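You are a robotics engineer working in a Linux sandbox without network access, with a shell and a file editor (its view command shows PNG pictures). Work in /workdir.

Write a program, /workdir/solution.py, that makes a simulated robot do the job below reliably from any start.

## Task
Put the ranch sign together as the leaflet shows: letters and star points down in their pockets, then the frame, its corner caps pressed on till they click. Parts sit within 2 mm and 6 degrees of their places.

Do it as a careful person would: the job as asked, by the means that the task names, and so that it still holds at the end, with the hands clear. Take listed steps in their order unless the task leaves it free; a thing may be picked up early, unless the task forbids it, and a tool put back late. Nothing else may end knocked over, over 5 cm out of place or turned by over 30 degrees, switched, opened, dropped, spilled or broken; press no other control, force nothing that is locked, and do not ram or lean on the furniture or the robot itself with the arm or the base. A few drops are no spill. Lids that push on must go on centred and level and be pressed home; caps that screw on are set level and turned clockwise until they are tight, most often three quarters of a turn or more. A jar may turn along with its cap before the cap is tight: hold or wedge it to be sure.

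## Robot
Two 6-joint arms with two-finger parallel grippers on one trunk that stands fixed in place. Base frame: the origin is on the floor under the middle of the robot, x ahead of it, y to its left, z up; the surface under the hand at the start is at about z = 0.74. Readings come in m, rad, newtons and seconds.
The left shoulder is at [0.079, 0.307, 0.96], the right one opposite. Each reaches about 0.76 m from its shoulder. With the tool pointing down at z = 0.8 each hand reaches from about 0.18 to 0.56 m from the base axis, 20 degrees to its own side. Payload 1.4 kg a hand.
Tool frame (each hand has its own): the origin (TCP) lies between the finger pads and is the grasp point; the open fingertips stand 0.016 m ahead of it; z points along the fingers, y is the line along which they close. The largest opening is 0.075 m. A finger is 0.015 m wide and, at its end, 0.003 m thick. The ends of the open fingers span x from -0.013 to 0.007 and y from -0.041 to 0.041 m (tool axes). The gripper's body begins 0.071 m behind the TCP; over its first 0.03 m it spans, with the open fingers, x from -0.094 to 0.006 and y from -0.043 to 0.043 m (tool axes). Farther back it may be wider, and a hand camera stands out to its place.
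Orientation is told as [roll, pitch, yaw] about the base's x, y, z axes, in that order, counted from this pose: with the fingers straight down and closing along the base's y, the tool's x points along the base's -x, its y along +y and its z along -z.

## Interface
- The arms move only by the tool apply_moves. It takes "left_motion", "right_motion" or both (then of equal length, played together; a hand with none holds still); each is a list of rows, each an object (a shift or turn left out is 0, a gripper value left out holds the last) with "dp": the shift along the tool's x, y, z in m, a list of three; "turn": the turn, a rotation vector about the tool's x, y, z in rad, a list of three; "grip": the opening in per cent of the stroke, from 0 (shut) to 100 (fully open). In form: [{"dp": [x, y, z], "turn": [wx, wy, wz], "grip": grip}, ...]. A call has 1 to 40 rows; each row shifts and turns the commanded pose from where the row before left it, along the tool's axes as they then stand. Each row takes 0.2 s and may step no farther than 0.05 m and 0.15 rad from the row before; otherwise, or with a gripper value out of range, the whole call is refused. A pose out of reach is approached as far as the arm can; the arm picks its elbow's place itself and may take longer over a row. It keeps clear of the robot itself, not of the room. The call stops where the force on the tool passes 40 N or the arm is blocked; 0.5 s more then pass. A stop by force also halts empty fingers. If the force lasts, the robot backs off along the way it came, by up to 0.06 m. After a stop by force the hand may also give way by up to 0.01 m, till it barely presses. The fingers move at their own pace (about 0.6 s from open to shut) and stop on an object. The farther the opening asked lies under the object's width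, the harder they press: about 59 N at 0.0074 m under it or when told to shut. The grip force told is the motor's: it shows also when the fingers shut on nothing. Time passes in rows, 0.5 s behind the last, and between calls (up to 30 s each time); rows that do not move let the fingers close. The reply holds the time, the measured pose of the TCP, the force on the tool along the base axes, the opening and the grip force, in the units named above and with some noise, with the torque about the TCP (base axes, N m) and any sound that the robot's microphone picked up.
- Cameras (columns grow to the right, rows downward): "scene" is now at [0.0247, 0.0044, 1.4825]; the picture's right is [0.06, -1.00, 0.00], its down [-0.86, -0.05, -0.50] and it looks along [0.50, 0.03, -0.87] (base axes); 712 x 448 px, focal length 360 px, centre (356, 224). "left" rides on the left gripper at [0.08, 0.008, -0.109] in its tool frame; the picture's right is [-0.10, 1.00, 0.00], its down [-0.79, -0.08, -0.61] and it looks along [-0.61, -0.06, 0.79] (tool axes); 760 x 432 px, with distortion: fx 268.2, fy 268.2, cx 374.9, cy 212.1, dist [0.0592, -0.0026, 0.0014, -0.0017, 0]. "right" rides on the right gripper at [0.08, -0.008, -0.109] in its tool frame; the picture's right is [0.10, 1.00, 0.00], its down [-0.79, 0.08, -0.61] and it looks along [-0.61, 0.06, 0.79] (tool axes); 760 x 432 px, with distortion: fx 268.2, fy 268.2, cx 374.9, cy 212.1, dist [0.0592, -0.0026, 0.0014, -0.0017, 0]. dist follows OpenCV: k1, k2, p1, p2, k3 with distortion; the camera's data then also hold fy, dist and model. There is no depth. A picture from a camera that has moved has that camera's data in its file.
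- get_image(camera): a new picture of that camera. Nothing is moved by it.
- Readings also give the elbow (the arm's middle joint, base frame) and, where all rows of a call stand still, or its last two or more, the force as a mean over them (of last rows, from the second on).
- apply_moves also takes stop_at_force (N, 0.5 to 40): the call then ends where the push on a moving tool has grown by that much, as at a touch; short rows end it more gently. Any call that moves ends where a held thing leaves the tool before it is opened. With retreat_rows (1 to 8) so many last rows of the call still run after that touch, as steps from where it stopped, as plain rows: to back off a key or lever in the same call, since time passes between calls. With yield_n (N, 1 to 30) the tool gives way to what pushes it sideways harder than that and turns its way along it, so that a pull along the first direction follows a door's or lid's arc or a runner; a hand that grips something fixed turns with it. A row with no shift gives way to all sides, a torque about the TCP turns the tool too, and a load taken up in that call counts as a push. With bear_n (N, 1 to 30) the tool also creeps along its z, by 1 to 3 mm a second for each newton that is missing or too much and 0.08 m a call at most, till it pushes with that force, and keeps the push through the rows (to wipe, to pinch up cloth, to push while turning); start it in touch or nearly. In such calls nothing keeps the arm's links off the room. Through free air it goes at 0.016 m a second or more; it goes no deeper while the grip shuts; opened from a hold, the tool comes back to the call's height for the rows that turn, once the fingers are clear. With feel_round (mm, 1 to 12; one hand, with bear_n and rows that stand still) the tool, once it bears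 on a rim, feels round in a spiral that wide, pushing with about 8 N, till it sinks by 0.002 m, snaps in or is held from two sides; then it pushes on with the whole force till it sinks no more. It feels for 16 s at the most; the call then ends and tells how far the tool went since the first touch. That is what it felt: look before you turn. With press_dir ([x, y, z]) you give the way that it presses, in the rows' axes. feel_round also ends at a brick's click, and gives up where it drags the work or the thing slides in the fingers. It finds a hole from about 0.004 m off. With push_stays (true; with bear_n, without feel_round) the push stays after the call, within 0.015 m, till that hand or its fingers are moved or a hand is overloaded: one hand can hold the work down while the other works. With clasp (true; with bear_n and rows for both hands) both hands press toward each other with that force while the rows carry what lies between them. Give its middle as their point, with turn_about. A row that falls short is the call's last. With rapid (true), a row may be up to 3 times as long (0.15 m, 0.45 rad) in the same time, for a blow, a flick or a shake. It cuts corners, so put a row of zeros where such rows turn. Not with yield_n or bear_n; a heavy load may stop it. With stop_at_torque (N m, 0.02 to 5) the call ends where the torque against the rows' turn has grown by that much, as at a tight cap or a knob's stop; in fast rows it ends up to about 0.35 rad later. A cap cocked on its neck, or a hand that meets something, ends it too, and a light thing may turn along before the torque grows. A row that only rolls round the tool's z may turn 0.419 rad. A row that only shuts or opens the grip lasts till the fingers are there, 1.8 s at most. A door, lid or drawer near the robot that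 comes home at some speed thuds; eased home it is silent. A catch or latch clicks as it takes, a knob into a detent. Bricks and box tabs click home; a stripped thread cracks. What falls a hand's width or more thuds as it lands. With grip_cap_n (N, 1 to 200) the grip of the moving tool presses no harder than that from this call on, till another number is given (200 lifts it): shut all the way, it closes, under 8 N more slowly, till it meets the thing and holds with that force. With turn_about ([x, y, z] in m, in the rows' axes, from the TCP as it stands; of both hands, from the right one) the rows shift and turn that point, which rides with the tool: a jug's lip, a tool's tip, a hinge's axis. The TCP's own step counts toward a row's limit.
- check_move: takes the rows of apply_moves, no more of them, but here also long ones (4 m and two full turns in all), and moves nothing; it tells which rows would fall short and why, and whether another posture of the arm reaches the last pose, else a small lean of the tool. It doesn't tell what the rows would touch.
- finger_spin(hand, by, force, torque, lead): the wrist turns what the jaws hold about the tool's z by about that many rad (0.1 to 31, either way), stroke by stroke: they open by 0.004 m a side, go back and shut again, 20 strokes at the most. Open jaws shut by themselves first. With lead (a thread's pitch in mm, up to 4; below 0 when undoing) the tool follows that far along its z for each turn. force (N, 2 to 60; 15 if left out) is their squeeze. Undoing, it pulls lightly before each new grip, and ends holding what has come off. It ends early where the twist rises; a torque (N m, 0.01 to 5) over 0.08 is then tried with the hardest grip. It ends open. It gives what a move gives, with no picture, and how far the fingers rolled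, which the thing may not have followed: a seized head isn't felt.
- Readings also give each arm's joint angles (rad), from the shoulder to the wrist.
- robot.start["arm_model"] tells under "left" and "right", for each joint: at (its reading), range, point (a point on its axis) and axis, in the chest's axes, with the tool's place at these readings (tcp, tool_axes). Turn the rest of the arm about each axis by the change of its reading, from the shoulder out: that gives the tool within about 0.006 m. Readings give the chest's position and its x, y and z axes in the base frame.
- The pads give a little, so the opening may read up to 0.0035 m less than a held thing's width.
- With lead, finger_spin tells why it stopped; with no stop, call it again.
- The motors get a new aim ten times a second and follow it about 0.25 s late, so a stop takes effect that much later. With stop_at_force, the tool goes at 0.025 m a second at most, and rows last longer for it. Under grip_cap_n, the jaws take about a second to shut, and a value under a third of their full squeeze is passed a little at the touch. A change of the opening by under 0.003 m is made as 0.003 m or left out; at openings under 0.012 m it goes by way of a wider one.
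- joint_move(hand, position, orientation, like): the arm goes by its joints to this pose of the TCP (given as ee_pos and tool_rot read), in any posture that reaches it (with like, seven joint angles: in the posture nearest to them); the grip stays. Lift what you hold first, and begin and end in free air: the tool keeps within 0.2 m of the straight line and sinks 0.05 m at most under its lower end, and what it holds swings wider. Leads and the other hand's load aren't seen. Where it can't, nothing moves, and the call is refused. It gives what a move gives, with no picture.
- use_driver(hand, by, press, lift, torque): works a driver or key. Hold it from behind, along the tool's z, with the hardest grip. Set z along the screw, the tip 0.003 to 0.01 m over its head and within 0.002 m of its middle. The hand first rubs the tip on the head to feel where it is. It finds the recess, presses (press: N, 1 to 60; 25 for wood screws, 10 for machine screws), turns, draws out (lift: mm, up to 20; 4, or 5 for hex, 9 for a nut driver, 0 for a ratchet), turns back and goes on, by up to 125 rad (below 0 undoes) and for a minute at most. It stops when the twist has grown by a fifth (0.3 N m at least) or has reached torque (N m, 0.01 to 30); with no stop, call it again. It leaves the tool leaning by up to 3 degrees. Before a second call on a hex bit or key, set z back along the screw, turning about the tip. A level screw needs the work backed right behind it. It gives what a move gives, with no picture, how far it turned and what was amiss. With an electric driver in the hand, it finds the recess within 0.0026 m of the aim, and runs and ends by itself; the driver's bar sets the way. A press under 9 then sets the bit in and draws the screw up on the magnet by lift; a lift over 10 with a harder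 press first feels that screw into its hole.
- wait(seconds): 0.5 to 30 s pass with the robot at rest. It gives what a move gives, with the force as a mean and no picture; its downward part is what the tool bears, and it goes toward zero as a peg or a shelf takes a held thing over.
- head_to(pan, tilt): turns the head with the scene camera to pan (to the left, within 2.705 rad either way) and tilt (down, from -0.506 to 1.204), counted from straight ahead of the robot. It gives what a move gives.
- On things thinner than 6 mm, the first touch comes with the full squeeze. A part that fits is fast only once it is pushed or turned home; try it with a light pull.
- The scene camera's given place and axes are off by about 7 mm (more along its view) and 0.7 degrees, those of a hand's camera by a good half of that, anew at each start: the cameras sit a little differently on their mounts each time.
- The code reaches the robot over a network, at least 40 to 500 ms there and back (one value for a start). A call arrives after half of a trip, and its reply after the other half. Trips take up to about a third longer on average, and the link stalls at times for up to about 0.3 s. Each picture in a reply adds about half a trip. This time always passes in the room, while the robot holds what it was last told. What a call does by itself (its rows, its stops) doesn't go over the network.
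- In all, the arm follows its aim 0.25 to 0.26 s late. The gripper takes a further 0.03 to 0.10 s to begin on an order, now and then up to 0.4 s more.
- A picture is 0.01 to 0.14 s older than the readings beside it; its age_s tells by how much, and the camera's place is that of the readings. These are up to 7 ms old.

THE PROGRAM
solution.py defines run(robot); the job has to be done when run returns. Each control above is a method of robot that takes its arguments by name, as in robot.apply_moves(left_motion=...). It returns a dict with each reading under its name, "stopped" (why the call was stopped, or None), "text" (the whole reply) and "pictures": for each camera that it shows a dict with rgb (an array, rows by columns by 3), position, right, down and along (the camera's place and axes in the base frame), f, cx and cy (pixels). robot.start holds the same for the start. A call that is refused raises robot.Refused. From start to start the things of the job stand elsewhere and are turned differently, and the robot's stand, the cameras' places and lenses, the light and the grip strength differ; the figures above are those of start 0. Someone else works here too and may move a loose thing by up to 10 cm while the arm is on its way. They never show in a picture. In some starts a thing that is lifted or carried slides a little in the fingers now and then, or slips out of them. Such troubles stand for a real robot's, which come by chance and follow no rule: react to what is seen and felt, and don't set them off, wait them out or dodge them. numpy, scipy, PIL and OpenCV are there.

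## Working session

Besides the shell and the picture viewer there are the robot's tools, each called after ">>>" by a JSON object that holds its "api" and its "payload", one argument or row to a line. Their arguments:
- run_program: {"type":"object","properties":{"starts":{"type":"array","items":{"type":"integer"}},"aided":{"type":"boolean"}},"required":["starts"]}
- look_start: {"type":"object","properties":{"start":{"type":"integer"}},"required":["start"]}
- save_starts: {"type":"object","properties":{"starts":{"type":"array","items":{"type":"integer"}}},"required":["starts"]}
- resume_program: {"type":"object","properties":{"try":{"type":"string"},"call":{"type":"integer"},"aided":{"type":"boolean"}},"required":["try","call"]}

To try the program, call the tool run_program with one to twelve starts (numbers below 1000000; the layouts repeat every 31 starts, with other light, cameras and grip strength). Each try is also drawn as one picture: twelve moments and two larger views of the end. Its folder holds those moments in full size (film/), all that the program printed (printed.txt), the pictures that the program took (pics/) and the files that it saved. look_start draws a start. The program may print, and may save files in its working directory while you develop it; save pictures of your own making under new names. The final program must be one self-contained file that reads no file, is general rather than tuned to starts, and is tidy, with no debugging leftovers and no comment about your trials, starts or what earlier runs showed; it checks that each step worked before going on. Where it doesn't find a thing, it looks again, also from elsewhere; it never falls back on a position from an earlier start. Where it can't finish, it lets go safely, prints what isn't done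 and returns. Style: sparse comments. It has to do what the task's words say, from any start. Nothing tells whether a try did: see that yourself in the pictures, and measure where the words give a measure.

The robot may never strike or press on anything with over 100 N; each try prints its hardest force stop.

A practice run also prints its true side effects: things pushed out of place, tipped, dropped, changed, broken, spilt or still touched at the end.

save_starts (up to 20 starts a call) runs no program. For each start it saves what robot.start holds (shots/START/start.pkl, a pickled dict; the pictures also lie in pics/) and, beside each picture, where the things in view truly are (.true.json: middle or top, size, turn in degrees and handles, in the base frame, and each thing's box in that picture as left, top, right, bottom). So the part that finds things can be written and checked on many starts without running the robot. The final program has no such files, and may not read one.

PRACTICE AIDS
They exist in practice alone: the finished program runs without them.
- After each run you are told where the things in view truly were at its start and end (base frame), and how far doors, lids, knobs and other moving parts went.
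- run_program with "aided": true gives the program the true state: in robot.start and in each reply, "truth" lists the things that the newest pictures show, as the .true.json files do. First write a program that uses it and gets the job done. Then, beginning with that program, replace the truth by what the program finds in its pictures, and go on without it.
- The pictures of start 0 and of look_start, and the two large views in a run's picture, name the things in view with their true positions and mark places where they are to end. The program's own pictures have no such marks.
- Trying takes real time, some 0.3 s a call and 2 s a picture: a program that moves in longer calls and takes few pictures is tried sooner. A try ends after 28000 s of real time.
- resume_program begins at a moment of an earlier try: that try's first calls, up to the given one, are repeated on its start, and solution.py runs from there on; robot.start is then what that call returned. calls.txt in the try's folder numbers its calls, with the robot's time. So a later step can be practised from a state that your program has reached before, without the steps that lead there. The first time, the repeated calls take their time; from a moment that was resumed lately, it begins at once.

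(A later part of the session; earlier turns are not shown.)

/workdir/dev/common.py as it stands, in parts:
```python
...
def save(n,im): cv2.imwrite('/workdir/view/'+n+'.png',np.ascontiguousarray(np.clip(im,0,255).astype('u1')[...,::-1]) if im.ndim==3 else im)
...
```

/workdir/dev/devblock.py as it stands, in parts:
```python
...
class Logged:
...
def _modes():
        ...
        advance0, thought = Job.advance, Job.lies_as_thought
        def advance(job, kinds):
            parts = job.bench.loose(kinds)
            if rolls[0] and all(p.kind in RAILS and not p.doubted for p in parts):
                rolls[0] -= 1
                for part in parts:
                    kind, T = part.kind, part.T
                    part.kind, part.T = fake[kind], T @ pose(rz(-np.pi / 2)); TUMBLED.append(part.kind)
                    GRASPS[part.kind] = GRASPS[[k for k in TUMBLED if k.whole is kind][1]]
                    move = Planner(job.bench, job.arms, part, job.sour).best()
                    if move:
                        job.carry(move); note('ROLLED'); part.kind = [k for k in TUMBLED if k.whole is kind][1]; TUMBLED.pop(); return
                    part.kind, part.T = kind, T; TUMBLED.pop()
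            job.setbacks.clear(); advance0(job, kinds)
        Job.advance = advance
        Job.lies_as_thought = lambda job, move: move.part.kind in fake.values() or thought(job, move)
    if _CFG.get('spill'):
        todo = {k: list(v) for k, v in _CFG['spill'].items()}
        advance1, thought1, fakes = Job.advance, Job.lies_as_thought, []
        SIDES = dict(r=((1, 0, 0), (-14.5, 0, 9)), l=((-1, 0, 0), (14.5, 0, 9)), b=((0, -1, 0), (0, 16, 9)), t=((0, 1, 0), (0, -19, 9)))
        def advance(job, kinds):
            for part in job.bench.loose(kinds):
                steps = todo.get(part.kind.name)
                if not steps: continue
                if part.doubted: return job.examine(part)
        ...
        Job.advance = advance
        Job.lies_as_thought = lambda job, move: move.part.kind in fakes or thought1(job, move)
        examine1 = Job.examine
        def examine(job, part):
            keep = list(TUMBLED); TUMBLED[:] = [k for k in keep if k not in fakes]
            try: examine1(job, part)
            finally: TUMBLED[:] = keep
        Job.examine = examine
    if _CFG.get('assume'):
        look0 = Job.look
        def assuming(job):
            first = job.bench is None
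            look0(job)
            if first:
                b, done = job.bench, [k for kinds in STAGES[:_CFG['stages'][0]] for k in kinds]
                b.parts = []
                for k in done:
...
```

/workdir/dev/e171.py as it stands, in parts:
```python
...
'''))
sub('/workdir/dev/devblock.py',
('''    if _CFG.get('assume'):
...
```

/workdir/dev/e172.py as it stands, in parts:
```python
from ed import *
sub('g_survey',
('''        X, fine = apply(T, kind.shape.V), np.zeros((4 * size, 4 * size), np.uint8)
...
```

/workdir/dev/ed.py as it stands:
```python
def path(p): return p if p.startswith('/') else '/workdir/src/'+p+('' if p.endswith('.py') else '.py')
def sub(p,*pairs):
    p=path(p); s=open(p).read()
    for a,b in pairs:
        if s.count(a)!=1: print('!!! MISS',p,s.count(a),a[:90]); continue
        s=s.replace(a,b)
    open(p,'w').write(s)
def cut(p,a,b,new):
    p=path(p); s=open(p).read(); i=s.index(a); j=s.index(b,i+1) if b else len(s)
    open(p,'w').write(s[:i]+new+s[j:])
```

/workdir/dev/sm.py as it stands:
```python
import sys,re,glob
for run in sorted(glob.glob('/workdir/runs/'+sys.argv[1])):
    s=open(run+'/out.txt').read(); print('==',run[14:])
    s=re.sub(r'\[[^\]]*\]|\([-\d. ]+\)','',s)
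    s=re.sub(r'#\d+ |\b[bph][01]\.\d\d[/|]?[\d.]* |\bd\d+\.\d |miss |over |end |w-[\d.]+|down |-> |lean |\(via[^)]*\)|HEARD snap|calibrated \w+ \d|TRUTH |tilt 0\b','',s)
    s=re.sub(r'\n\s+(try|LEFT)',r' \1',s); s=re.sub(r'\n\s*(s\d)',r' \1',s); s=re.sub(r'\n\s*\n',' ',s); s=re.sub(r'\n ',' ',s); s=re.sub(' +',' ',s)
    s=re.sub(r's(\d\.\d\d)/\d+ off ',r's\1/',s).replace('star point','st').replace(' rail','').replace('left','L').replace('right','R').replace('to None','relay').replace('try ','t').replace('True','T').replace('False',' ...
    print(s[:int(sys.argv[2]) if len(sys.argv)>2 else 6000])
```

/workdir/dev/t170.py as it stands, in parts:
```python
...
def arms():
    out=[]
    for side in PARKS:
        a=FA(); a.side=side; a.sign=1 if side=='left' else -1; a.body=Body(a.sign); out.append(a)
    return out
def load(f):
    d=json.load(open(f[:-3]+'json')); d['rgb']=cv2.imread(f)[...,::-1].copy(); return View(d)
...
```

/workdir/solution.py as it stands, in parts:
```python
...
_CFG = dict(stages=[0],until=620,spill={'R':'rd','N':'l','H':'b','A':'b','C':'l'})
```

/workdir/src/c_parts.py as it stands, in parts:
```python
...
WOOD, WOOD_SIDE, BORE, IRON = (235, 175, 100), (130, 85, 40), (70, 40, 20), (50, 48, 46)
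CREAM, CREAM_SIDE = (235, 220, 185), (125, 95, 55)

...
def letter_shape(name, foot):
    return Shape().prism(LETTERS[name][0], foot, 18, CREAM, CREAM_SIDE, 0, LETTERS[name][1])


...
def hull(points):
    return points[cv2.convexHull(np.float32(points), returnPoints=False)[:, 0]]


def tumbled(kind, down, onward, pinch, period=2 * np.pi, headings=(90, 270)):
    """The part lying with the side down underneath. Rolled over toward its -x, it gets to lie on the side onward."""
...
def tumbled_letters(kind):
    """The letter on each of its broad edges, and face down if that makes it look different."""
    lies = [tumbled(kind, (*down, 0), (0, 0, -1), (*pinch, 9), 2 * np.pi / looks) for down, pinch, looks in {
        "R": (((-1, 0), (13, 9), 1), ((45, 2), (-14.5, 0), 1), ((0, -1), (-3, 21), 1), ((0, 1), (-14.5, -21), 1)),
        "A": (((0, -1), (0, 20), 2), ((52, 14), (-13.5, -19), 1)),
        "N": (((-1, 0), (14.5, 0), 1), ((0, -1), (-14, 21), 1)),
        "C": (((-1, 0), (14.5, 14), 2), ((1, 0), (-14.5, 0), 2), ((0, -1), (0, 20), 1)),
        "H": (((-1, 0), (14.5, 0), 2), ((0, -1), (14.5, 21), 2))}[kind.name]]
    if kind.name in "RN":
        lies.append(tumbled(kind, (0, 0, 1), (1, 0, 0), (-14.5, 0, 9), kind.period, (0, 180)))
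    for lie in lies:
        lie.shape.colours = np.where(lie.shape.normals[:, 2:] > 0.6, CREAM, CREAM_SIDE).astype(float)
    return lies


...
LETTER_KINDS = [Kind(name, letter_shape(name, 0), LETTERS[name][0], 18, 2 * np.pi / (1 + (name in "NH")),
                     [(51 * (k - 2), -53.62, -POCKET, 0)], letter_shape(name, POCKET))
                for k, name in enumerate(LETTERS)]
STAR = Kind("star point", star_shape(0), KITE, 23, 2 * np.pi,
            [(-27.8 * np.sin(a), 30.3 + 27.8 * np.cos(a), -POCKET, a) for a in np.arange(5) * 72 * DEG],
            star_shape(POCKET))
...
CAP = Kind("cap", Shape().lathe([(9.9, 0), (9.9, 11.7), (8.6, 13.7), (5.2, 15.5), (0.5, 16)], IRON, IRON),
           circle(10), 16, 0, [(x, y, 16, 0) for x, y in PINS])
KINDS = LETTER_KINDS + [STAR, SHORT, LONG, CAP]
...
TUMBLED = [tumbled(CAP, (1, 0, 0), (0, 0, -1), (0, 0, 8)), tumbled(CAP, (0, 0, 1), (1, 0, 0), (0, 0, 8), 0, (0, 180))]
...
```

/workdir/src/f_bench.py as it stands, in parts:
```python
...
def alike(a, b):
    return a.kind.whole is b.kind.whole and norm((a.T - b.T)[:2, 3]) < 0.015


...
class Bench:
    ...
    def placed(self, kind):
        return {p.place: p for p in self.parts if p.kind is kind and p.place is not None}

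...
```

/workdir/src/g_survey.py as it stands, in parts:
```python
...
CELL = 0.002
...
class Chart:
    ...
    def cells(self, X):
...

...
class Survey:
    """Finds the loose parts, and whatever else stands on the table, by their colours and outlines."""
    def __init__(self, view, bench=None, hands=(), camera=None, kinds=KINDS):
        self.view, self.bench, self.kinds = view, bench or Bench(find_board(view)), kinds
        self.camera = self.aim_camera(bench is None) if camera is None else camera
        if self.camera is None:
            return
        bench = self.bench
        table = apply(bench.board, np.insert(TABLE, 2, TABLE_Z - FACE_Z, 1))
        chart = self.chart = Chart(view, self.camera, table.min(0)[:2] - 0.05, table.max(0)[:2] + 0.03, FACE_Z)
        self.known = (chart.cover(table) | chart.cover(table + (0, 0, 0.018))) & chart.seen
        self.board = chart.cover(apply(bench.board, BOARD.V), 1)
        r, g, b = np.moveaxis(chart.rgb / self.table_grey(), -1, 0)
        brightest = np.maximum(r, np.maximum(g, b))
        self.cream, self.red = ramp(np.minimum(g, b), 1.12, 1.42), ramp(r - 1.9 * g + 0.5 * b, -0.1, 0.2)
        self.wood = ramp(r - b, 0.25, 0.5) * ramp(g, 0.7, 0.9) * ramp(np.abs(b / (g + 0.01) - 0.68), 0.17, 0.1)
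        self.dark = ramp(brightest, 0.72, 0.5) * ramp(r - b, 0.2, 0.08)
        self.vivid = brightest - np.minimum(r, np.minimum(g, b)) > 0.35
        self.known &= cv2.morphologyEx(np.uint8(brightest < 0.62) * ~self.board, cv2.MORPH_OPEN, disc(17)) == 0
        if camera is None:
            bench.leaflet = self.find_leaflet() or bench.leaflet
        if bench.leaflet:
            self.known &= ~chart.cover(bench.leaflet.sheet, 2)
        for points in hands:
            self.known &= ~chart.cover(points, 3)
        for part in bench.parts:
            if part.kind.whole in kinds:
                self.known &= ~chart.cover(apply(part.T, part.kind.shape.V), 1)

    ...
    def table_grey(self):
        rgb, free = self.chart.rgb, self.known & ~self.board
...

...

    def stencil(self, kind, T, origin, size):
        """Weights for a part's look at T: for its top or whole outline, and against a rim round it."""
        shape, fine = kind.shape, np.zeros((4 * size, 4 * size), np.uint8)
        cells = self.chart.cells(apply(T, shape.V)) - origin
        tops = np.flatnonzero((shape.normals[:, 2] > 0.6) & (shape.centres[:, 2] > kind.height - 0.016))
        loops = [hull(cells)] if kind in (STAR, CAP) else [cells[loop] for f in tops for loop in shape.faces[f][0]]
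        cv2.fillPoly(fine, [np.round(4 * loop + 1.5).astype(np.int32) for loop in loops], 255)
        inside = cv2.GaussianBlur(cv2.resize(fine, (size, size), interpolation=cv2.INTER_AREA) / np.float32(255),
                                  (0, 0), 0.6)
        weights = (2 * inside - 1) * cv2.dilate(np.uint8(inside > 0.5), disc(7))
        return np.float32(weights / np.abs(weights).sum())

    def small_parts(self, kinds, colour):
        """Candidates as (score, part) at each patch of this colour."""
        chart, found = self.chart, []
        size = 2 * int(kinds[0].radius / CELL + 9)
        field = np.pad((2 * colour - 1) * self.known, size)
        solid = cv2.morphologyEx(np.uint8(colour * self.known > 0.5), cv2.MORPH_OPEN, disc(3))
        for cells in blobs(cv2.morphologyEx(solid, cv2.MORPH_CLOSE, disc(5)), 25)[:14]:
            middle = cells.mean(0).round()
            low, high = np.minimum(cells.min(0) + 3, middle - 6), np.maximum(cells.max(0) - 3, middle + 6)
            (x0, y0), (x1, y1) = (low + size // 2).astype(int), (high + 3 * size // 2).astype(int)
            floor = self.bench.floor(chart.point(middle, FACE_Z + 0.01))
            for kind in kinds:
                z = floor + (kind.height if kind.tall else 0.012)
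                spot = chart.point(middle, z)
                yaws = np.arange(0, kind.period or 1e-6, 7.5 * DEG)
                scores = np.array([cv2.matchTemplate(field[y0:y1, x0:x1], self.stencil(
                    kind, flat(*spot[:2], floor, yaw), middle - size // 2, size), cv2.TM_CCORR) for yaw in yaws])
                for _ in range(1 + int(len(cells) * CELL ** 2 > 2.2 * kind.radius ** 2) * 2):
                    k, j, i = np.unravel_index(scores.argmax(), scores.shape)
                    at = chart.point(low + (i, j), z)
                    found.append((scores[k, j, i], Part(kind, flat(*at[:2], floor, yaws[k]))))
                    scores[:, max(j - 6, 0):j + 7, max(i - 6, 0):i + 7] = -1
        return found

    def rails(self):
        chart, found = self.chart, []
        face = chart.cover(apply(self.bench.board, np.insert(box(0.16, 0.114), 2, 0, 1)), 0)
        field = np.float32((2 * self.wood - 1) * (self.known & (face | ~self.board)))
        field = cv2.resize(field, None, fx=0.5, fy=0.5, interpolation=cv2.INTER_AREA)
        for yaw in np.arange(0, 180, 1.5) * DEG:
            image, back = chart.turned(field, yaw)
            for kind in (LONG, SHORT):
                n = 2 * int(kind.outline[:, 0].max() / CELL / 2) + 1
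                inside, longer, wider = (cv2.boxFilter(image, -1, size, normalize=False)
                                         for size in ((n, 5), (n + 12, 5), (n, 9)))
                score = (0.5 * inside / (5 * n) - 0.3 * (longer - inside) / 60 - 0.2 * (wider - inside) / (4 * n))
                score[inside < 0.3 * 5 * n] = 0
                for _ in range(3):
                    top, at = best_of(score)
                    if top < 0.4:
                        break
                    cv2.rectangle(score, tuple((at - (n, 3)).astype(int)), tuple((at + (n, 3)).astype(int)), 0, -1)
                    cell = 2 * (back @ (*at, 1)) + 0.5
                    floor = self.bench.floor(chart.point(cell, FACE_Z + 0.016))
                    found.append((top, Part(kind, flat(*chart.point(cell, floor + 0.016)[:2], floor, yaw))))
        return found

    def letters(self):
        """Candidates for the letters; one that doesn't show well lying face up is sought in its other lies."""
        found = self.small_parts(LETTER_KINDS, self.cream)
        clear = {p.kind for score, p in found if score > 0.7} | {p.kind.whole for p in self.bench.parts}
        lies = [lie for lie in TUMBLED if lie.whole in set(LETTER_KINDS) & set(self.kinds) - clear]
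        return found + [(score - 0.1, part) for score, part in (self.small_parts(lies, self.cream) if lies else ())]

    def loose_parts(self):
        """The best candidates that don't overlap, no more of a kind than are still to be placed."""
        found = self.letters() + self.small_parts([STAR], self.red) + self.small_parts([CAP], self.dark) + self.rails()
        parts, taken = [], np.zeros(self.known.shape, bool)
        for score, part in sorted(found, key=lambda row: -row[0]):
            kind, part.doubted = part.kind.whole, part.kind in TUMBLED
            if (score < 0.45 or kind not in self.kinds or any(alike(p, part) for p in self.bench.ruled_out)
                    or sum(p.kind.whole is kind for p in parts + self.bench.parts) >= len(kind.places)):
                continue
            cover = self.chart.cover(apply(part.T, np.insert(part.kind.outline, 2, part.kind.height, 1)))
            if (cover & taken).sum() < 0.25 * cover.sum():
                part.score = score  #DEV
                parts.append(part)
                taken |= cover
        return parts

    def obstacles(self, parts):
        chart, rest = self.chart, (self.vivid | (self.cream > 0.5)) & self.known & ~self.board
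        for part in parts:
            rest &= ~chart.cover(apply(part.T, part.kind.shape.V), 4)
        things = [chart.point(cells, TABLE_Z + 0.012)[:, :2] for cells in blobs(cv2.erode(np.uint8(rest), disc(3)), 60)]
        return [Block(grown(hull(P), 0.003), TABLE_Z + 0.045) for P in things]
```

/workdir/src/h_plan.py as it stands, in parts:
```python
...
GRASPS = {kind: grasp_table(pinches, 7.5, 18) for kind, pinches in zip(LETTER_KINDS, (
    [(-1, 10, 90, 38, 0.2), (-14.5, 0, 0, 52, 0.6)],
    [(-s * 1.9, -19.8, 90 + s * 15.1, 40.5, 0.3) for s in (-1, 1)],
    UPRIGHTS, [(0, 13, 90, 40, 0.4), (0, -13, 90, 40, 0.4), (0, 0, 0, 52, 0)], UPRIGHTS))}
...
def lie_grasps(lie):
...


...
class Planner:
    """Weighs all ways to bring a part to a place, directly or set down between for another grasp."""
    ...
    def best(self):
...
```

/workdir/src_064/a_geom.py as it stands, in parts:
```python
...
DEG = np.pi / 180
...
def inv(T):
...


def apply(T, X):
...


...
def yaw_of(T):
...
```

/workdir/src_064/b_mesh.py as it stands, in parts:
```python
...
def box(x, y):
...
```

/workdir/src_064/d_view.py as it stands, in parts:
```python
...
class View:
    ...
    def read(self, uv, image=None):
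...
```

>>> {"api": "run_program", "payload": {
  "starts": [250],
  "aided": true
}}

```text
start 250: the program ran to its end; ended at 89 s after 44 calls; force stops 0; side effects: none; picture: runs/066_start250/film.png
truly, at the start (base frame, m): wooden r letter middle [0.509, -0.17, 0.749], turned 137.0 degrees; wooden a letter middle [0.562, -0.321, 0.749], turned -78.0 degrees; wooden n letter middle [0.344, -0.28, 0.749], turned 177.0 degrees; wooden c letter middle [0.337, -0.372, 0.749], turned 179.0 degrees; wooden h letter middle [0.46, -0.279, 0.749], turned -9.0 degrees; star point middle [0.41, -0.393, 0.751], turned -5.0 degrees; star point middle [0.611, -0.21, 0.751], turned -172.0 degrees; star point middle [0.275, -0.101, 0.751], turned 150.0 degrees; star point middle [0.273, -0.168, 0.751], turned 79.0 degrees; star point middle [0.762, -0.216, 0.751], turned 23.0 degrees; short frame rail middle [0.363, 0.282, 0.748], turned 6.0 degrees; long frame rail middle [0.441, 0.403, 0.748], turned -179.0 degrees; short frame rail middle [0.395, 0.35, 0.748], turned 5.0 degrees; long frame rail middle [0.476, 0.505, 0.748], turned 12.0 degrees; corner cap middle [0.544, -0.393, 0.748], turned 42.0 degrees; corner cap middle [0.336, -0.169, 0.748], turned 61.0 degrees
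truly, at the end (base frame, m): wooden r letter middle [0.509, -0.17, 0.749], turned 137.0 degrees; wooden a letter middle [0.562, -0.321, 0.749], turned -78.0 degrees; wooden n letter middle [0.344, -0.28, 0.749], turned 177.0 degrees; wooden c letter middle [0.454, -0.334, 0.76], turned 51.0 degrees; wooden h letter middle [0.413, -0.214, 0.766], turned 179.0 degrees; star point middle [0.41, -0.397, 0.751], turned -6.0 degrees; star point middle [0.611, -0.21, 0.751], turned -172.0 degrees; star point middle [0.275, -0.101, 0.751], turned 150.0 degrees; star point middle [0.273, -0.168, 0.751], turned 79.0 degrees; star point middle [0.762, -0.216, 0.751], turned 23.0 degrees; short frame rail middle [0.363, 0.282, 0.748], turned 6.0 degrees; long frame rail middle [0.441, 0.403, 0.748], turned -179.0 degrees; short frame rail middle [0.395, 0.35, 0.748], turned 5.0 degrees; long frame rail middle [0.476, 0.505, 0.748], turned 12.0 degrees; corner cap middle [0.544, -0.393, 0.748], turned 42.0 degrees; corner cap middle [0.336, -0.169, 0.748], turned 61.0 degrees
CRASH
```

```bash
cd /workdir; r=$(ls runs | tail -1); echo $r; python dev/sm.py $r 9000
```

```text
066_start250
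== 066_start250
look 18 3 T 
4 H R 35 relay SPILLED b
look 17 4 T 
53 C R 28 relay SPILLED l
look 16 5 T 
CANT SPILL R r
CANT SPILL N l
CANT SPILL A b
Traceback (most recent call last): File "solution.py", line 2410, in run try: _run(Logged(robot)) ~~~~^^^^^^^^^^^^^^^ File "solution.py", line 2365, in run Job(robot).run() ~~~~~~~~~~~~~~^^ File "solution.py", line 2354, in run done = all(self.complete(kinds) for kinds in dev_stages(STAGES)) File "solution.py", line 2354, in <genexpr> done = all(self.complete(kinds) for kinds in dev_stages(STAGES)) ~~~~~~~~~~~~~^^^^^^^ File "solution.py", line 2337, in complete self.advance(kinds) ~~~~~~~~~~~~^^^^^^^ File "solution.py", line 2503, in advance advance1(job, kinds) ~~~~~~~~^^^^^^^^^^^^ File "solution.py", line 2420, in limited advance(job, kinds) ~~~~~~~^^^^^^^^^^^^ File "solution.py", line 2503, in advance advance1(job, kinds) ~~~~~~~~^^^^^^^^^^^^ File "solution.py", line 2420, in limited advance(job, kinds) ~~~~~~~^^^^^^^^^^^^ File "solution.py", line 2503, in advance advance1(job, kinds) ~~~~~~~~^^^^^^^^^^^^ File "solution.py", line 2420, in limited advance(job, kinds) ~~~~~~~^^^^^^^^^^^^ File "solution.py", line 2503, in advance advance1(job, kinds) ~~~~~~~~^^^^^^^^^^^^ File "solution.py", line 2420, in limited advance(job, kinds) ~~~~~~~^^^^^^^^^^^^ File "solution.py", line 2503, in advance advance1(job, kinds) ~~~~~~~~^^^^^^^^^^^^ File "solution.py", line 2420, in limited advance(job, kinds) ~~~~~~~^^^^^^^^^^^^ File "solution.py", line 2503, in advance advance1(job, kinds) ~~~~~~~~^^^^^^^^^^^^ File "solution.py", line 2420, in limited advance(job, kinds) ~~~~~~~^^^^^^^^^^^^ File "solution.py", line 2503, in advance advance1(job, kinds) ~~~~~~~~^^^^^^^^^^^^ File "solution.py", line 2420, in limited advance(job, kinds) ~~~~~~~^^^^^^^^^^^^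 File "solution.py", line 2503, in advance advance1(job, kinds) ~~~~~~~~^^^^^^^^^^^^ File "solution.py", line 2420, in limited advance(job, kinds) ~~~~~~~^^^^^^^^^^^^ File "solution.py", line 2503, in advance advance1(job, kinds) ~~~~~~~~^^^^^^^^^^^^ File "solution.py", line 2420, in limited advance(job, kinds) ~~~~~~~^^^^^^^^^^^^ File "solution.py", line 2503, in advance advance1(job, kinds) ~~~~~~~~^^^^^^^^^^^^ File "solution.py", line 2420, in limited advance(job, kinds) ~~~~~~~^^^^^^^^^^^^ File "solution.py", line 2503, in advance advance1(job, kinds) ~~~~~~~~^^^^^^^^^^^^ File "solution.py", line 2420, in limited advance(job, kinds) ~~~~~~~^^^^^^^^^^^^ File "solution.py", line 2503, in advance advance1(job, kinds) ~~~~~~~~^^^^^^^^^^^^ File "solution.py", line 2420, in limited advance(job, kinds) ~~~~~~~^^^^^^^^^^^^ File "solution.py", line 2503, in advance advance1(job, kinds) ~~~~~~~~^^^^^^^^^^^^ File "solution.py", line 2420, in limited advance(job, kinds) ~~~~~~~^^^^^^^^^^^^ File "solution.py", line 2503, in advance advance1(job, kinds) ~~~~~~~~^^^^^^^^^^^^ File "solution.py", line 2420, in limited advance(job, kinds) ~~~~~~~^^^^^^^^^^^^ File "solution.py", line 2503, in advance advance1(job, kinds) ~~~~~~~~^^^^^^^^^^^^ File "solution.py", line 2420, in limited advance(job, kinds) ~~~~~~~^^^^^^^^^^^^ File "solution.py", line 2503, in advance advance1(job, kinds) ~~~~~~~~^^^^^^^^^^^^ File "solution.py", line 2420, in limited advance(job, kinds) ~~~~~~~^^^^^^^^^^^^ File "solution.py", line 2503, in advance advance1(job, kinds) ~~~~~~~~^^^^^^^^^^^^ File "solution.py", line 2420, in limited advance(job, kinds) ~~~~~~~^^^^^^^^^^^^ File "solution.py", line 2503, in advance advance1(job, kinds) ~~~~~~~~^^^^^^^^^^^^ File "solution.py", line 2420, in limited advance(job, kinds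) ~~~~~~~^^^^^^^^^^^^ File "solution.py", line 2503, in advance advance1(job, kinds) ~~~~~~~~^^^^^^^^^^^^ File "solution.py", line 2420, in limited advance(job, kinds) ~~~~~~~^^^^^^^^^^^^ File "solution.py", line 2503, in advance advance1(job, kinds) ~~~~~~~~^^^^^^^^^^^^ File "solution.py", line 2420, in limited advance(job, kinds) ~~~~~~~^^^^^^^^^^^^ File "solution.py", line 2503, in advance advance1(job, kinds) ~~~~~~~~^^^^^^^^^^^^ File "solution.py", line 2420, in limited advance(job, kinds) ~~~~~~~^^^^^^^^^^^^ File "solution.py", line 2503, in advance advance1(job, kinds) ~~~~~~~~^^^^^^^^^^^^ File "solution.py", line 2420, in limited advance(job, kinds) ~~~~~~~^^^^^^^^^^^^ File "solution.py", line 2503, in advance advance1(job, kinds) ~~~~~~~~^^^^^^^^^^^^ File "solution.py", line 2420, in limited advance(job, kinds) ~~~~~~~^^^^^^^^^^^^ File "solution.py", line 2503, in advance advance1(job, kinds) ~~~~~~~~^^^^^^^^^^^^ File "solution.py", line 2420, in limited advance(job, kinds) ~~~~~~~^^^^^^^^^^^^ File "solution.py", line 2503, in advance advance1(job, kinds) ~~~~~~~~^^^^^^^^^^^^ File "solution.py", line 2420, in limited advance(job, kinds) ~~~~~~~^^^^^^^^^^^^ File "solution.py", line 2503, in advance advance1(job, kinds) ~~~~~~~~^^^^^^^^^^^^ File "solution.py", line 2420, in limited advance(job, kinds) ~~~~~~~^^^^^^^^^^^^ File "solution.py", line 2503, in advance advance1(job, kinds) ~~~~~~~~^^^^^^^^^^^^ File "solution.py", line 2420, in limited advance(job, kinds) ~~~~~~~^^^^^^^^^^^^ File "solution.py", line 2503, in advance advance1(job, kinds) ~~~~~~~~^^^^^^^^^^^^ File "solution.py", line 2420, in limited advance(job, kinds) ~~~~~~~^^^^^^^^^^^^ File "solution.py", line 2503, in advance advance1(job, kinds) ~~~~~~~~^^^^^^^^^^^^ File "solution.py", line 2420, in limited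 advance(job, kinds) ~~~~~~~^^^^^^^^^^^^ File "solution.py", line 2503, in advance advance1(job, kinds) ~~~~~~~~^^^^^^^^^^^^ File "solution.py", line 2420, in limited advance(job, kinds) ~~~~~~~^^^^^^^^^^^^ File "solution.py", line 2503, in advance advance1(job, kinds) ~~~~~~~~^^^^^^^^^^^^ File "solution.py", line 2420, in limited advance(job, kinds) ~~~~~~~^^^^^^^^^^^^ File "solution.py", line 2503, in advance advance1(job, kinds) ~~~~~~~~^^^^^^^^^^^^ File "solution.py", line 2420, in limited advance(job, kinds) ~~~~~~~^^^^^^^^^^^^ File "solution.py", line 2503, in advance advance1(job, kinds) ~~~~~~~~^^^^^^^^^^^^ File "solution.py", line 2420, in limited advance(job, kinds) ~~~~~~~^^^^^^^^^^^^ File "solution.py", line 2503, in advance advance1(job, kinds) ~~~~~~~~^^^^^^^^^^^^ File "solution.py", line 2420, in limited advance(job, kinds) ~~~~~~~^^^^^^^^^^^^ File "solution.py", line 2503, in advance advance1(job, kinds) ~~~~~~~~^^^^^^^^^^^^ File "solution.py", line 2420, in limited advance(job, kinds) ~~~~~~~^^^^^^^^^^^^ File "solution.py", line 2503, in advance advance1(job, kinds) ~~~~~~~~^^^^^^^^^^^^ File "solution.py", line 2420, in limited advance(job, kinds) ~~~~~~~^^^^^^^^^^^^ File "solution.py", line 2503, in advance advance1(job, kinds) ~~~~~~~~^^^^^^^^^^^^ File "solution.py", line 2420, in limited advance(job, kinds) ~~~~~~~^^^^^^^^^^^^ File "solution.py", line 2503, in advance advance1(job, kinds) ~~~~~~~~^^^^^^^^^^^^ File "solution.py", line 2420, in limited advance(job, kinds) ~~~~~~~^^^^^^^^^^^^ File "solution.py", line 2503, in advance advance1(job, kinds) ~~~~~~~~^^^^^^^^^^^^ File "solution.py", line 2420, in limited advance(job, kinds) ~~~~~~~^^^^^^^^^^^^ File "solution.py", line 2503, in advance advance1(job, kinds) ~~~~~~~~^^^^^^^^^^^^ File "solution.py",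 line 2420, in limited advance(job, kinds) ~~~~~~~^^^^^^^^^^^^ File "solution.py", line 2503, in advance advance1(job, kinds) ~~~~~~~~^^^^^^^^^^^^ File "solution.py", line 2420, in limited advance(job, kinds) ~~~~~~~^^^^^^^^^^^^ File "solution.py", line 2503, in advance advance1(job, kinds) ~~~~~~~~^^^^^^^^^^^^ File "solution.py", line 2420, in limited advance(job, kinds) ~~~~~~~^^^^^^^^^^^^ File "solution.py", line 2503, in advance advance1(job, kinds) ~~~~~~~~^^^^^^^^^^^^ File "solution.py", line 2420, in limited advance(job, kinds) ~~~~~~~^^^^^^^^^^^^ File "solution.py", line 2503, in advance advance1(job, kinds) ~~~~~~~~^^^^^^^^^^^^ File "solution.py", line 2420, in limited advance(job, kinds) ~~~~~~~^^^^^^^^^^^^ File "solution.py", line 2503, in advance advance1(job, kinds) ~~~~~~~~^^^^^^^^^^^^ File "solution.py", line 2420, in limited advance(job, kinds) ~~~~~~~^^^^^^^^^^^^ File "solution.py", line 2503, in advance advance1(job, kinds) ~~~~~~~~^^^^^^^^^^^^ File "solution.py", line 2420, in limited advance(job, kinds) ~~~~~~~^^^^^^^^^^^^ File "solution.py", line 2503, in advance advance1(job, kinds) ~~~~~~~~^^^^^^^^^^^^ File "solution.py", line 2420, in limited advance(job, kinds) ~~~~~~~^^^^^^^^^^^^ File "solution.py", line 2503, in advance advance1(job, kinds) ~~~~~~~~^^^^^^^^^^^^ File "solution.py", line 2420, in limited advance(job, kinds) ~~~~~~~^^^^^^^^^^^^ File "solution.py", line 2503, in advance advance1(job, kinds) ~~~~~~~~^^^^^^^^^^^^ File "solution.py", line 2420, in limited advance(job, kinds) ~~~~~~~^^^^^^^^^^^^ File "solution.py", line 2503, in advance advance1(job, kinds) ~~~~~~~~^^^^^^^^^^^^ File "solution.py", line 2420, in limited advance(job, kinds) ~~~~~~~^^^^^^^^^^^^ File "solution.py", line 2503, in advance advance1(job, kin
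```

```bash
cd /workdir/dev; python - <<'E'
s=open('devblock.py').read()
i=s.index("    if _CFG.get('spill'):"); j=s.index("    if _CFG.get('assume'):")
blk=s[i:j].replace('def advance(job, kinds)','def spilling(job, kinds)').replace('Job.advance = advance\n','Job.advance = spilling\n')
open('devblock.py','w').write(s[:i]+blk+s[j:])
E
ls ../runs/066_start250/pics | grep scene.png; cat > t172.py <<'E'
exec(open('t170.py').read().split('k0=')[0])
f0='/workdir/runs/066_start250/pics/004_scene.png'; f=sorted(glob.glob('/workdir/runs/066_start250/pics/*_scene.png'))[-1]
b=Survey(load(f0)).bench
sv=Survey(load(f),b); 
print([(p.kind.name,(KINDS+TUMBLED).index(p.kind),round(float(s),2),p.T[:2,3].round(3)) for s,p in sorted(sv.letters(),key=lambda r:-r[0])[:30]])
c=sv.chart; x0,x1,y0,y1=[int(v) for v in ((.28-c.low[0])/CELL,(.62-c.low[0])/CELL,(-.45-c.low[1])/CELL,(-.1-c.low[1])/CELL)]
t=[c.rgb[y0:y1,x0:x1]]+[np.repeat(255*m[y0:y1,x0:x1,None],3,2) for m in (sv.cream,sv.wood)]
save('c',cv2.resize(np.hstack(t),None,fx=3.6,fy=3.6,interpolation=cv2.INTER_CUBIC))
E
python t172.py
```

```text
000_scene.png
004_scene.png
035_scene.png
056_scene.png
[('R', 0, 0.96, array([ 0.522, -0.185])), ('N', 2, 0.93, array([ 0.357, -0.296])), ('A', 1, 0.92, array([ 0.577, -0.338])), ('H', 4, 0.8, array([ 0.357, -0.296])), ('H', 4, 0.73, array([ 0.524, -0.185])), ('N', 2, 0.7, array([ 0.524, -0.185])), ('R', 0, 0.68, array([ 0.355, -0.296])), ('A', 1, 0.68, array([ 0.349, -0.296])), ('C', 3, 0.62, array([ 0.524, -0.185])), ('A', 1, 0.57, array([ 0.53 , -0.189])), ('N', 2, 0.57, array([ 0.575, -0.344])), ('C', 32, 0.57, array([ 0.335, -0.288])), ('C', 31, 0.54, array([ 0.335, -0.288])), ('C', 32, 0.53, array([ 0.564, -0.323])), ('R', 0, 0.51, array([ 0.571, -0.33 ])), ('C', 33, 0.51, array([ 0.332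, -0.278])), ('C', 32, 0.5, array([ 0.52 , -0.188])), ('H', 4, 0.48, array([ 0.565, -0.336])), ('C', 33, 0.47, array([ 0.538, -0.329])), ('C', 3, 0.47, array([ 0.357, -0.296])), ('C', 33, 0.46, array([ 0.561, -0.318])), ('C', 33, 0.46, array([ 0.355, -0.289])), ('C', 31, 0.45, array([ 0.463, -0.349])), ('C', 33, 0.45, array([ 0.5  , -0.165])), ('C', 31, 0.44, array([ 0.564, -0.331])), ('C', 3, 0.43, array([ 0.577, -0.348])), ('C', 31, 0.43, array([ 0.522, -0.188])), ('C', 33, 0.42, array([ 0.508, -0.188])), ('C', 33, 0.4, array([ 0.494, -0.194])), ('A', 1, 0.37, array([0.25 , 0.643]))]
```

View /workdir/view/c.png

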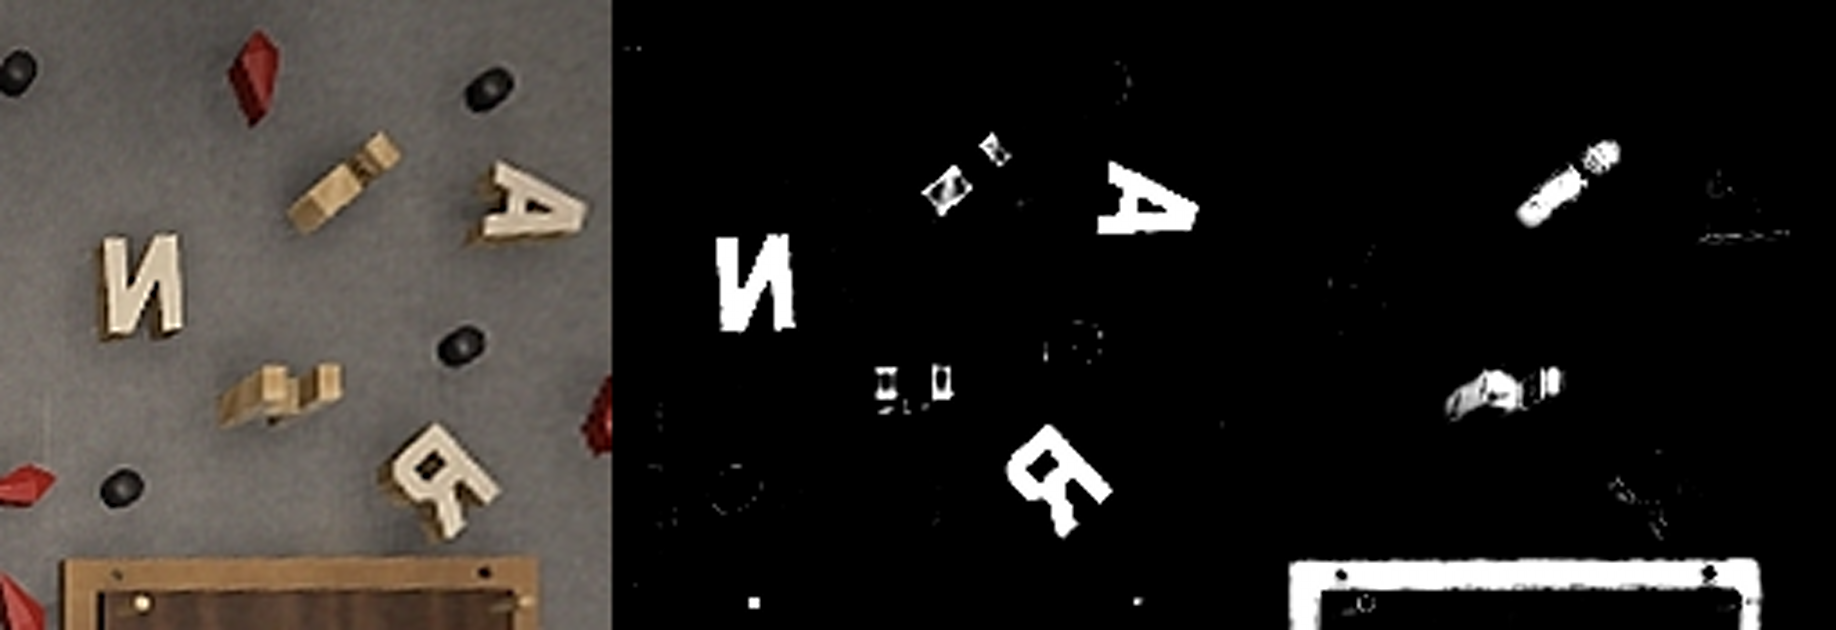

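```bash
cd /workdir/dev; cat > e173.py <<'E'
from ed import *
cut('g_survey','    def stencil(','        inside = cv2.Gauss','''    def stencil(self, kind, T, origin, size):
        """Weights for a part's look at T: for its outline (a letter's face or edge alone), and against a rim round it."""
        shape, fine = kind.shape, np.zeros((4 * size, 4 * size), np.uint8)
        corners = np.round(4 * (self.chart.cells(apply(T, shape.V)) - origin) + 1.5).astype(np.int32)
        if kind.whole not in LETTER_KINDS:
            cv2.fillPoly(fine, [hull(corners)], 255)
        else:
            front = ((apply(inv(T), self.chart.eye) - shape.centres) * shape.normals).sum(1) > 0
            for f in np.flatnonzero(front & (kind.tall | (shape.layers > 0))):
                cv2.fillPoly(fine, [corners[loop] for loop in shape.faces[f][0]], 255 * int(shape.layers[f] != kind.tall))
''')
cut('g_survey','    def letters(','    def obstacles(','''    def loose_parts(self):
        """A letter that doesn't show clearly face up is also sought face down and on edge."""
        found = (self.small_parts(LETTER_KINDS, self.cream) + self.small_parts([STAR], self.red)
                 + self.small_parts([CAP], self.dark) + self.rails())
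        clear = {p.kind.whole for p in self.bench.parts + self.choose(found, 0.85)}
        lies = [lie for lie in TUMBLED if lie.whole in set(LETTER_KINDS) & set(self.kinds) - clear]
        for tall, colour in ((False, self.cream), (True, self.wood * self.open)):
            rows = self.small_parts([lie for lie in lies if lie.tall == tall], colour)
            found += [(score - 0.05 - 0.1 * tall, part) for score, part in rows]
        return self.choose(found, 0.45)

    def choose(self, found, least):
        """The best candidates that don't overlap, no more of a kind than are still to be placed."""
        parts, taken = [], np.zeros(self.known.shape, bool)
        for score, part in sorted(found, key=lambda row: -row[0]):
            kind, part.doubted = part.kind.whole, part.kind in TUMBLED
            if (score < least or kind not in self.kinds or any(alike(p, part) for p in self.bench.ruled_out)
                    or sum(p.kind.whole is kind for p in parts + self.bench.parts) >= len(kind.places)):
                continue
            cover = self.chart.cover(apply(part.T, np.insert(part.kind.outline, 2, part.kind.height, 1)))
            if (cover & taken).sum() < 0.25 * cover.sum():
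                part.score = score  #DEV
                parts.append(part)
                taken |= cover
        return parts

''')
sub('g_survey',
('''        face = chart.cover(apply(self.bench.board, np.insert(box(0.16, 0.114), 2, 0, 1)), 0)
        field = np.float32((2 * self.wood - 1) * (self.known & (face | ~self.board)))
''','''        field = np.float32((2 * self.wood - 1) * (self.known & self.open))
'''),
('''        r, g, b = np.moveaxis(chart.rgb / self.table_grey()''','''        self.open = ~self.board | chart.cover(apply(bench.board, np.insert(box(0.16, 0.114), 2, 0, 1)))
        r, g, b = np.moveaxis(chart.rgb / self.table_grey()'''),
('''        size = 2 * int(kinds[0].radius / CELL + 9)
''','''        size = 2 * int(max((kind.radius + kind.height * kind.tall for kind in kinds), default=0) / CELL + 9)
'''))
sub('c_parts',
('''        lie.shape.colours = np.where(lie.shape.normals[:, 2:] > 0.6, CREAM, CREAM_SIDE).astype(float)
''','''        painted, lit = lie.shape.layers[:, None] > 0, lie.shape.normals[:, 2:].clip(0, 1)
        lie.shape.colours = np.where(painted, np.multiply(CREAM, 0.6 + 0.4 * lit), np.multiply(LETTER_SIDE, 1 + 0.75 * lit))
'''),
('CREAM, CREAM_SIDE = ','CREAM, LETTER_SIDE = '),('CREAM, CREAM_SIDE, 0','CREAM, LETTER_SIDE, 0'))
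E
PYTHONPATH=. python e173.py; cat > t172.py <<'E'
exec(open('t170.py').read().split('k0=')[0])
f0='/workdir/runs/066_start250/pics/004_scene.png'; f=sorted(glob.glob('/workdir/runs/066_start250/pics/*_scene.png'))[-1]
b=Survey(load(f0)).bench
sv=Survey(load(f),b); t0=time.time()
b.parts=sv.loose_parts(); print(time.time()-t0); b.others=sv.obstacles(b.parts); print([o.corners.mean(0) for o in b.others])
print([(p.kind.name,(KINDS+TUMBLED).index(p.kind)-9,round(float(p.score),2),p.T[:2,3].round(3),round(yaw_of(p.T)/DEG)) for p in b.parts if p.kind.whole in LETTER_KINDS])
rows=sv.small_parts([l for l in TUMBLED if l.tall],sv.wood*sv.open)
print([(p.kind.name,TUMBLED.index(p.kind),round(float(s),2),p.T[:2,3].round(3)) for s,p in sorted(rows,key=lambda r:-r[0])[:40]])
save('c',cv2.resize(np.hstack([sv.chart.rgb,np.repeat(255*(sv.wood*sv.open)[...,None],3,2)]),None,fx=1.5,fy=1.5))
A=arms()
for p in b.parts:
    if p.kind.name in 'RNA' and len(p.kind.name)==1:
        k,T=p.kind,p.T
        for how in (((1, 0, 0), (-14.5, 0, 9)),((-1, 0, 0), (14.5, 0, 9))):
            fake=tumbled(k,(0,0,-1),*how,2*np.pi,(0,180)); TUMBLED.append(fake); GRASPS[fake]=lie_grasps(fake)
            p.kind,p.T=fake,T@inv(fake.upright); P=Planner(b,A,p,Counter()); print(k.name,(P.taking.min(1)).round(1), P.best() is not None)
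        p.kind,p.T=k,T
E
python t172.py
```

```text
3.393409252166748
[array([0.8463, 0.506 ]), array([ 0.8213, -0.4728]), array([ 0.4373, -0.2364]), array([ 0.4718, -0.3508]), array([0.2515, 0.6406])]
[('R', -9, 0.96, array([ 0.522, -0.185]), 135), ('N', -7, 0.93, array([ 0.357, -0.296]), 0), ('A', -8, 0.92, array([ 0.577, -0.338]), -83)]
[('A', 18, 0.68, array([0.372, 0.456])), ('A', 18, 0.67, array([0.389, 0.459])), ('R', 12, 0.67, array([0.432, 0.266])), ('R', 13, 0.67, array([0.448, 0.266])), ('A', 18, 0.67, array([0.347, 0.378])), ('R', 12, 0.67, array([0.448, 0.268])), ('R', 13, 0.66, array([0.343, 0.375])), ('R', 13, 0.65, array([0.434, 0.266])), ('R', 12, 0.65, array([0.326, 0.256])), ('N', 19, 0.65, array([0.448, 0.266])), ('A', 18, 0.65, array([0.331, 0.378])), ('R', 13, 0.65, array([0.322, 0.254])), ('A', 18, 0.65, array([0.612, 0.504])), ('A', 18, 0.65, array([0.386, 0.378])), ('R', 13, 0.65, array([0.479, 0.33 ])), ('A', 18, 0.65, array([0.326, 0.258])), ('R', 13, 0.64, array([0.386, 0.454])), ('N', 19, 0.64, array([0.432, 0.266])), ('R', 13, 0.64, array([0.392, 0.375])), ('C', 23, 0.64, array([0.452, 0.266])), ('A', 18, 0.64, array([0.298, 0.254])), ('R', 13, 0.64, array([0.605, 0.499])), ('R', 13, 0.64, array([0.366, 0.375])), ('A', 18, 0.64, array([0.44, 0.27])), ('A', 17, 0.64, array([0.801, 0.37 ])), ('R', 13, 0.63, array([0.591, 0.497])), ('N', 19, 0.63, array([0.326, 0.254])), ('R', 12, 0.63, array([0.479, 0.33 ])), ('A', 17, 0.63, array([0.788, 0.465])), ('C', 23, 0.63, array([0.438, 0.266])), ('A', 17, 0.62, array([0.385, 0.119])), ('R', 12, 0.62, array([0.463, 0.33 ])), ('R', 13, 0.62, array([0.465, 0.328])), ('C', 23, 0.62, array([0.324, 0.254])), ('A', 18, 0.62, array([0.486, 0.334])), ('A', 17, 0.62, array([0.79 , 0.439])), ('R', 13, 0.62, array([0.353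, 0.32 ])), ('R', 12, 0.62, array([0.343, 0.375])), ('N', 19, 0.62, array([0.479, 0.33 ])), ('A', 18, 0.62, array([0.355, 0.326]))]
R [inf inf inf inf inf inf inf inf inf inf inf inf inf inf inf inf inf inf inf inf 0.2 0.  0.  0.  0.  0.  2.4 0.5 0.8 inf inf inf inf inf inf inf] False
R [inf inf inf inf inf inf inf inf inf inf inf inf inf inf inf inf 3.  2.5 0.6 0.5 inf inf inf inf inf inf inf inf inf 1.1 0.6 0.3 0.1 0.  0.6 2.4] True
N [inf inf inf inf inf inf inf inf inf inf inf inf inf inf inf inf inf inf inf inf inf inf inf inf inf inf inf inf 0.  0.  0.  0.1 1.1 inf inf inf] True
N [inf inf inf inf inf inf inf inf inf inf inf inf inf inf inf inf inf inf inf 2.4 0.  0.  0.  0.  0.4 inf inf inf inf inf inf inf inf inf inf inf] False
A [inf inf inf inf inf inf inf inf inf inf inf inf inf inf inf inf inf inf 0.2 0.2 0.3 0.8 inf inf inf inf inf inf inf inf 0.7 0.3 0.2 0.1 0.1 inf] True
A [inf inf inf inf inf inf inf inf inf inf inf inf inf inf inf inf inf inf inf inf inf 2.3 0.4 0.2 0.1 0.1 0.5 0.1 0.2 0.4 2.5 inf inf inf inf inf] False
```

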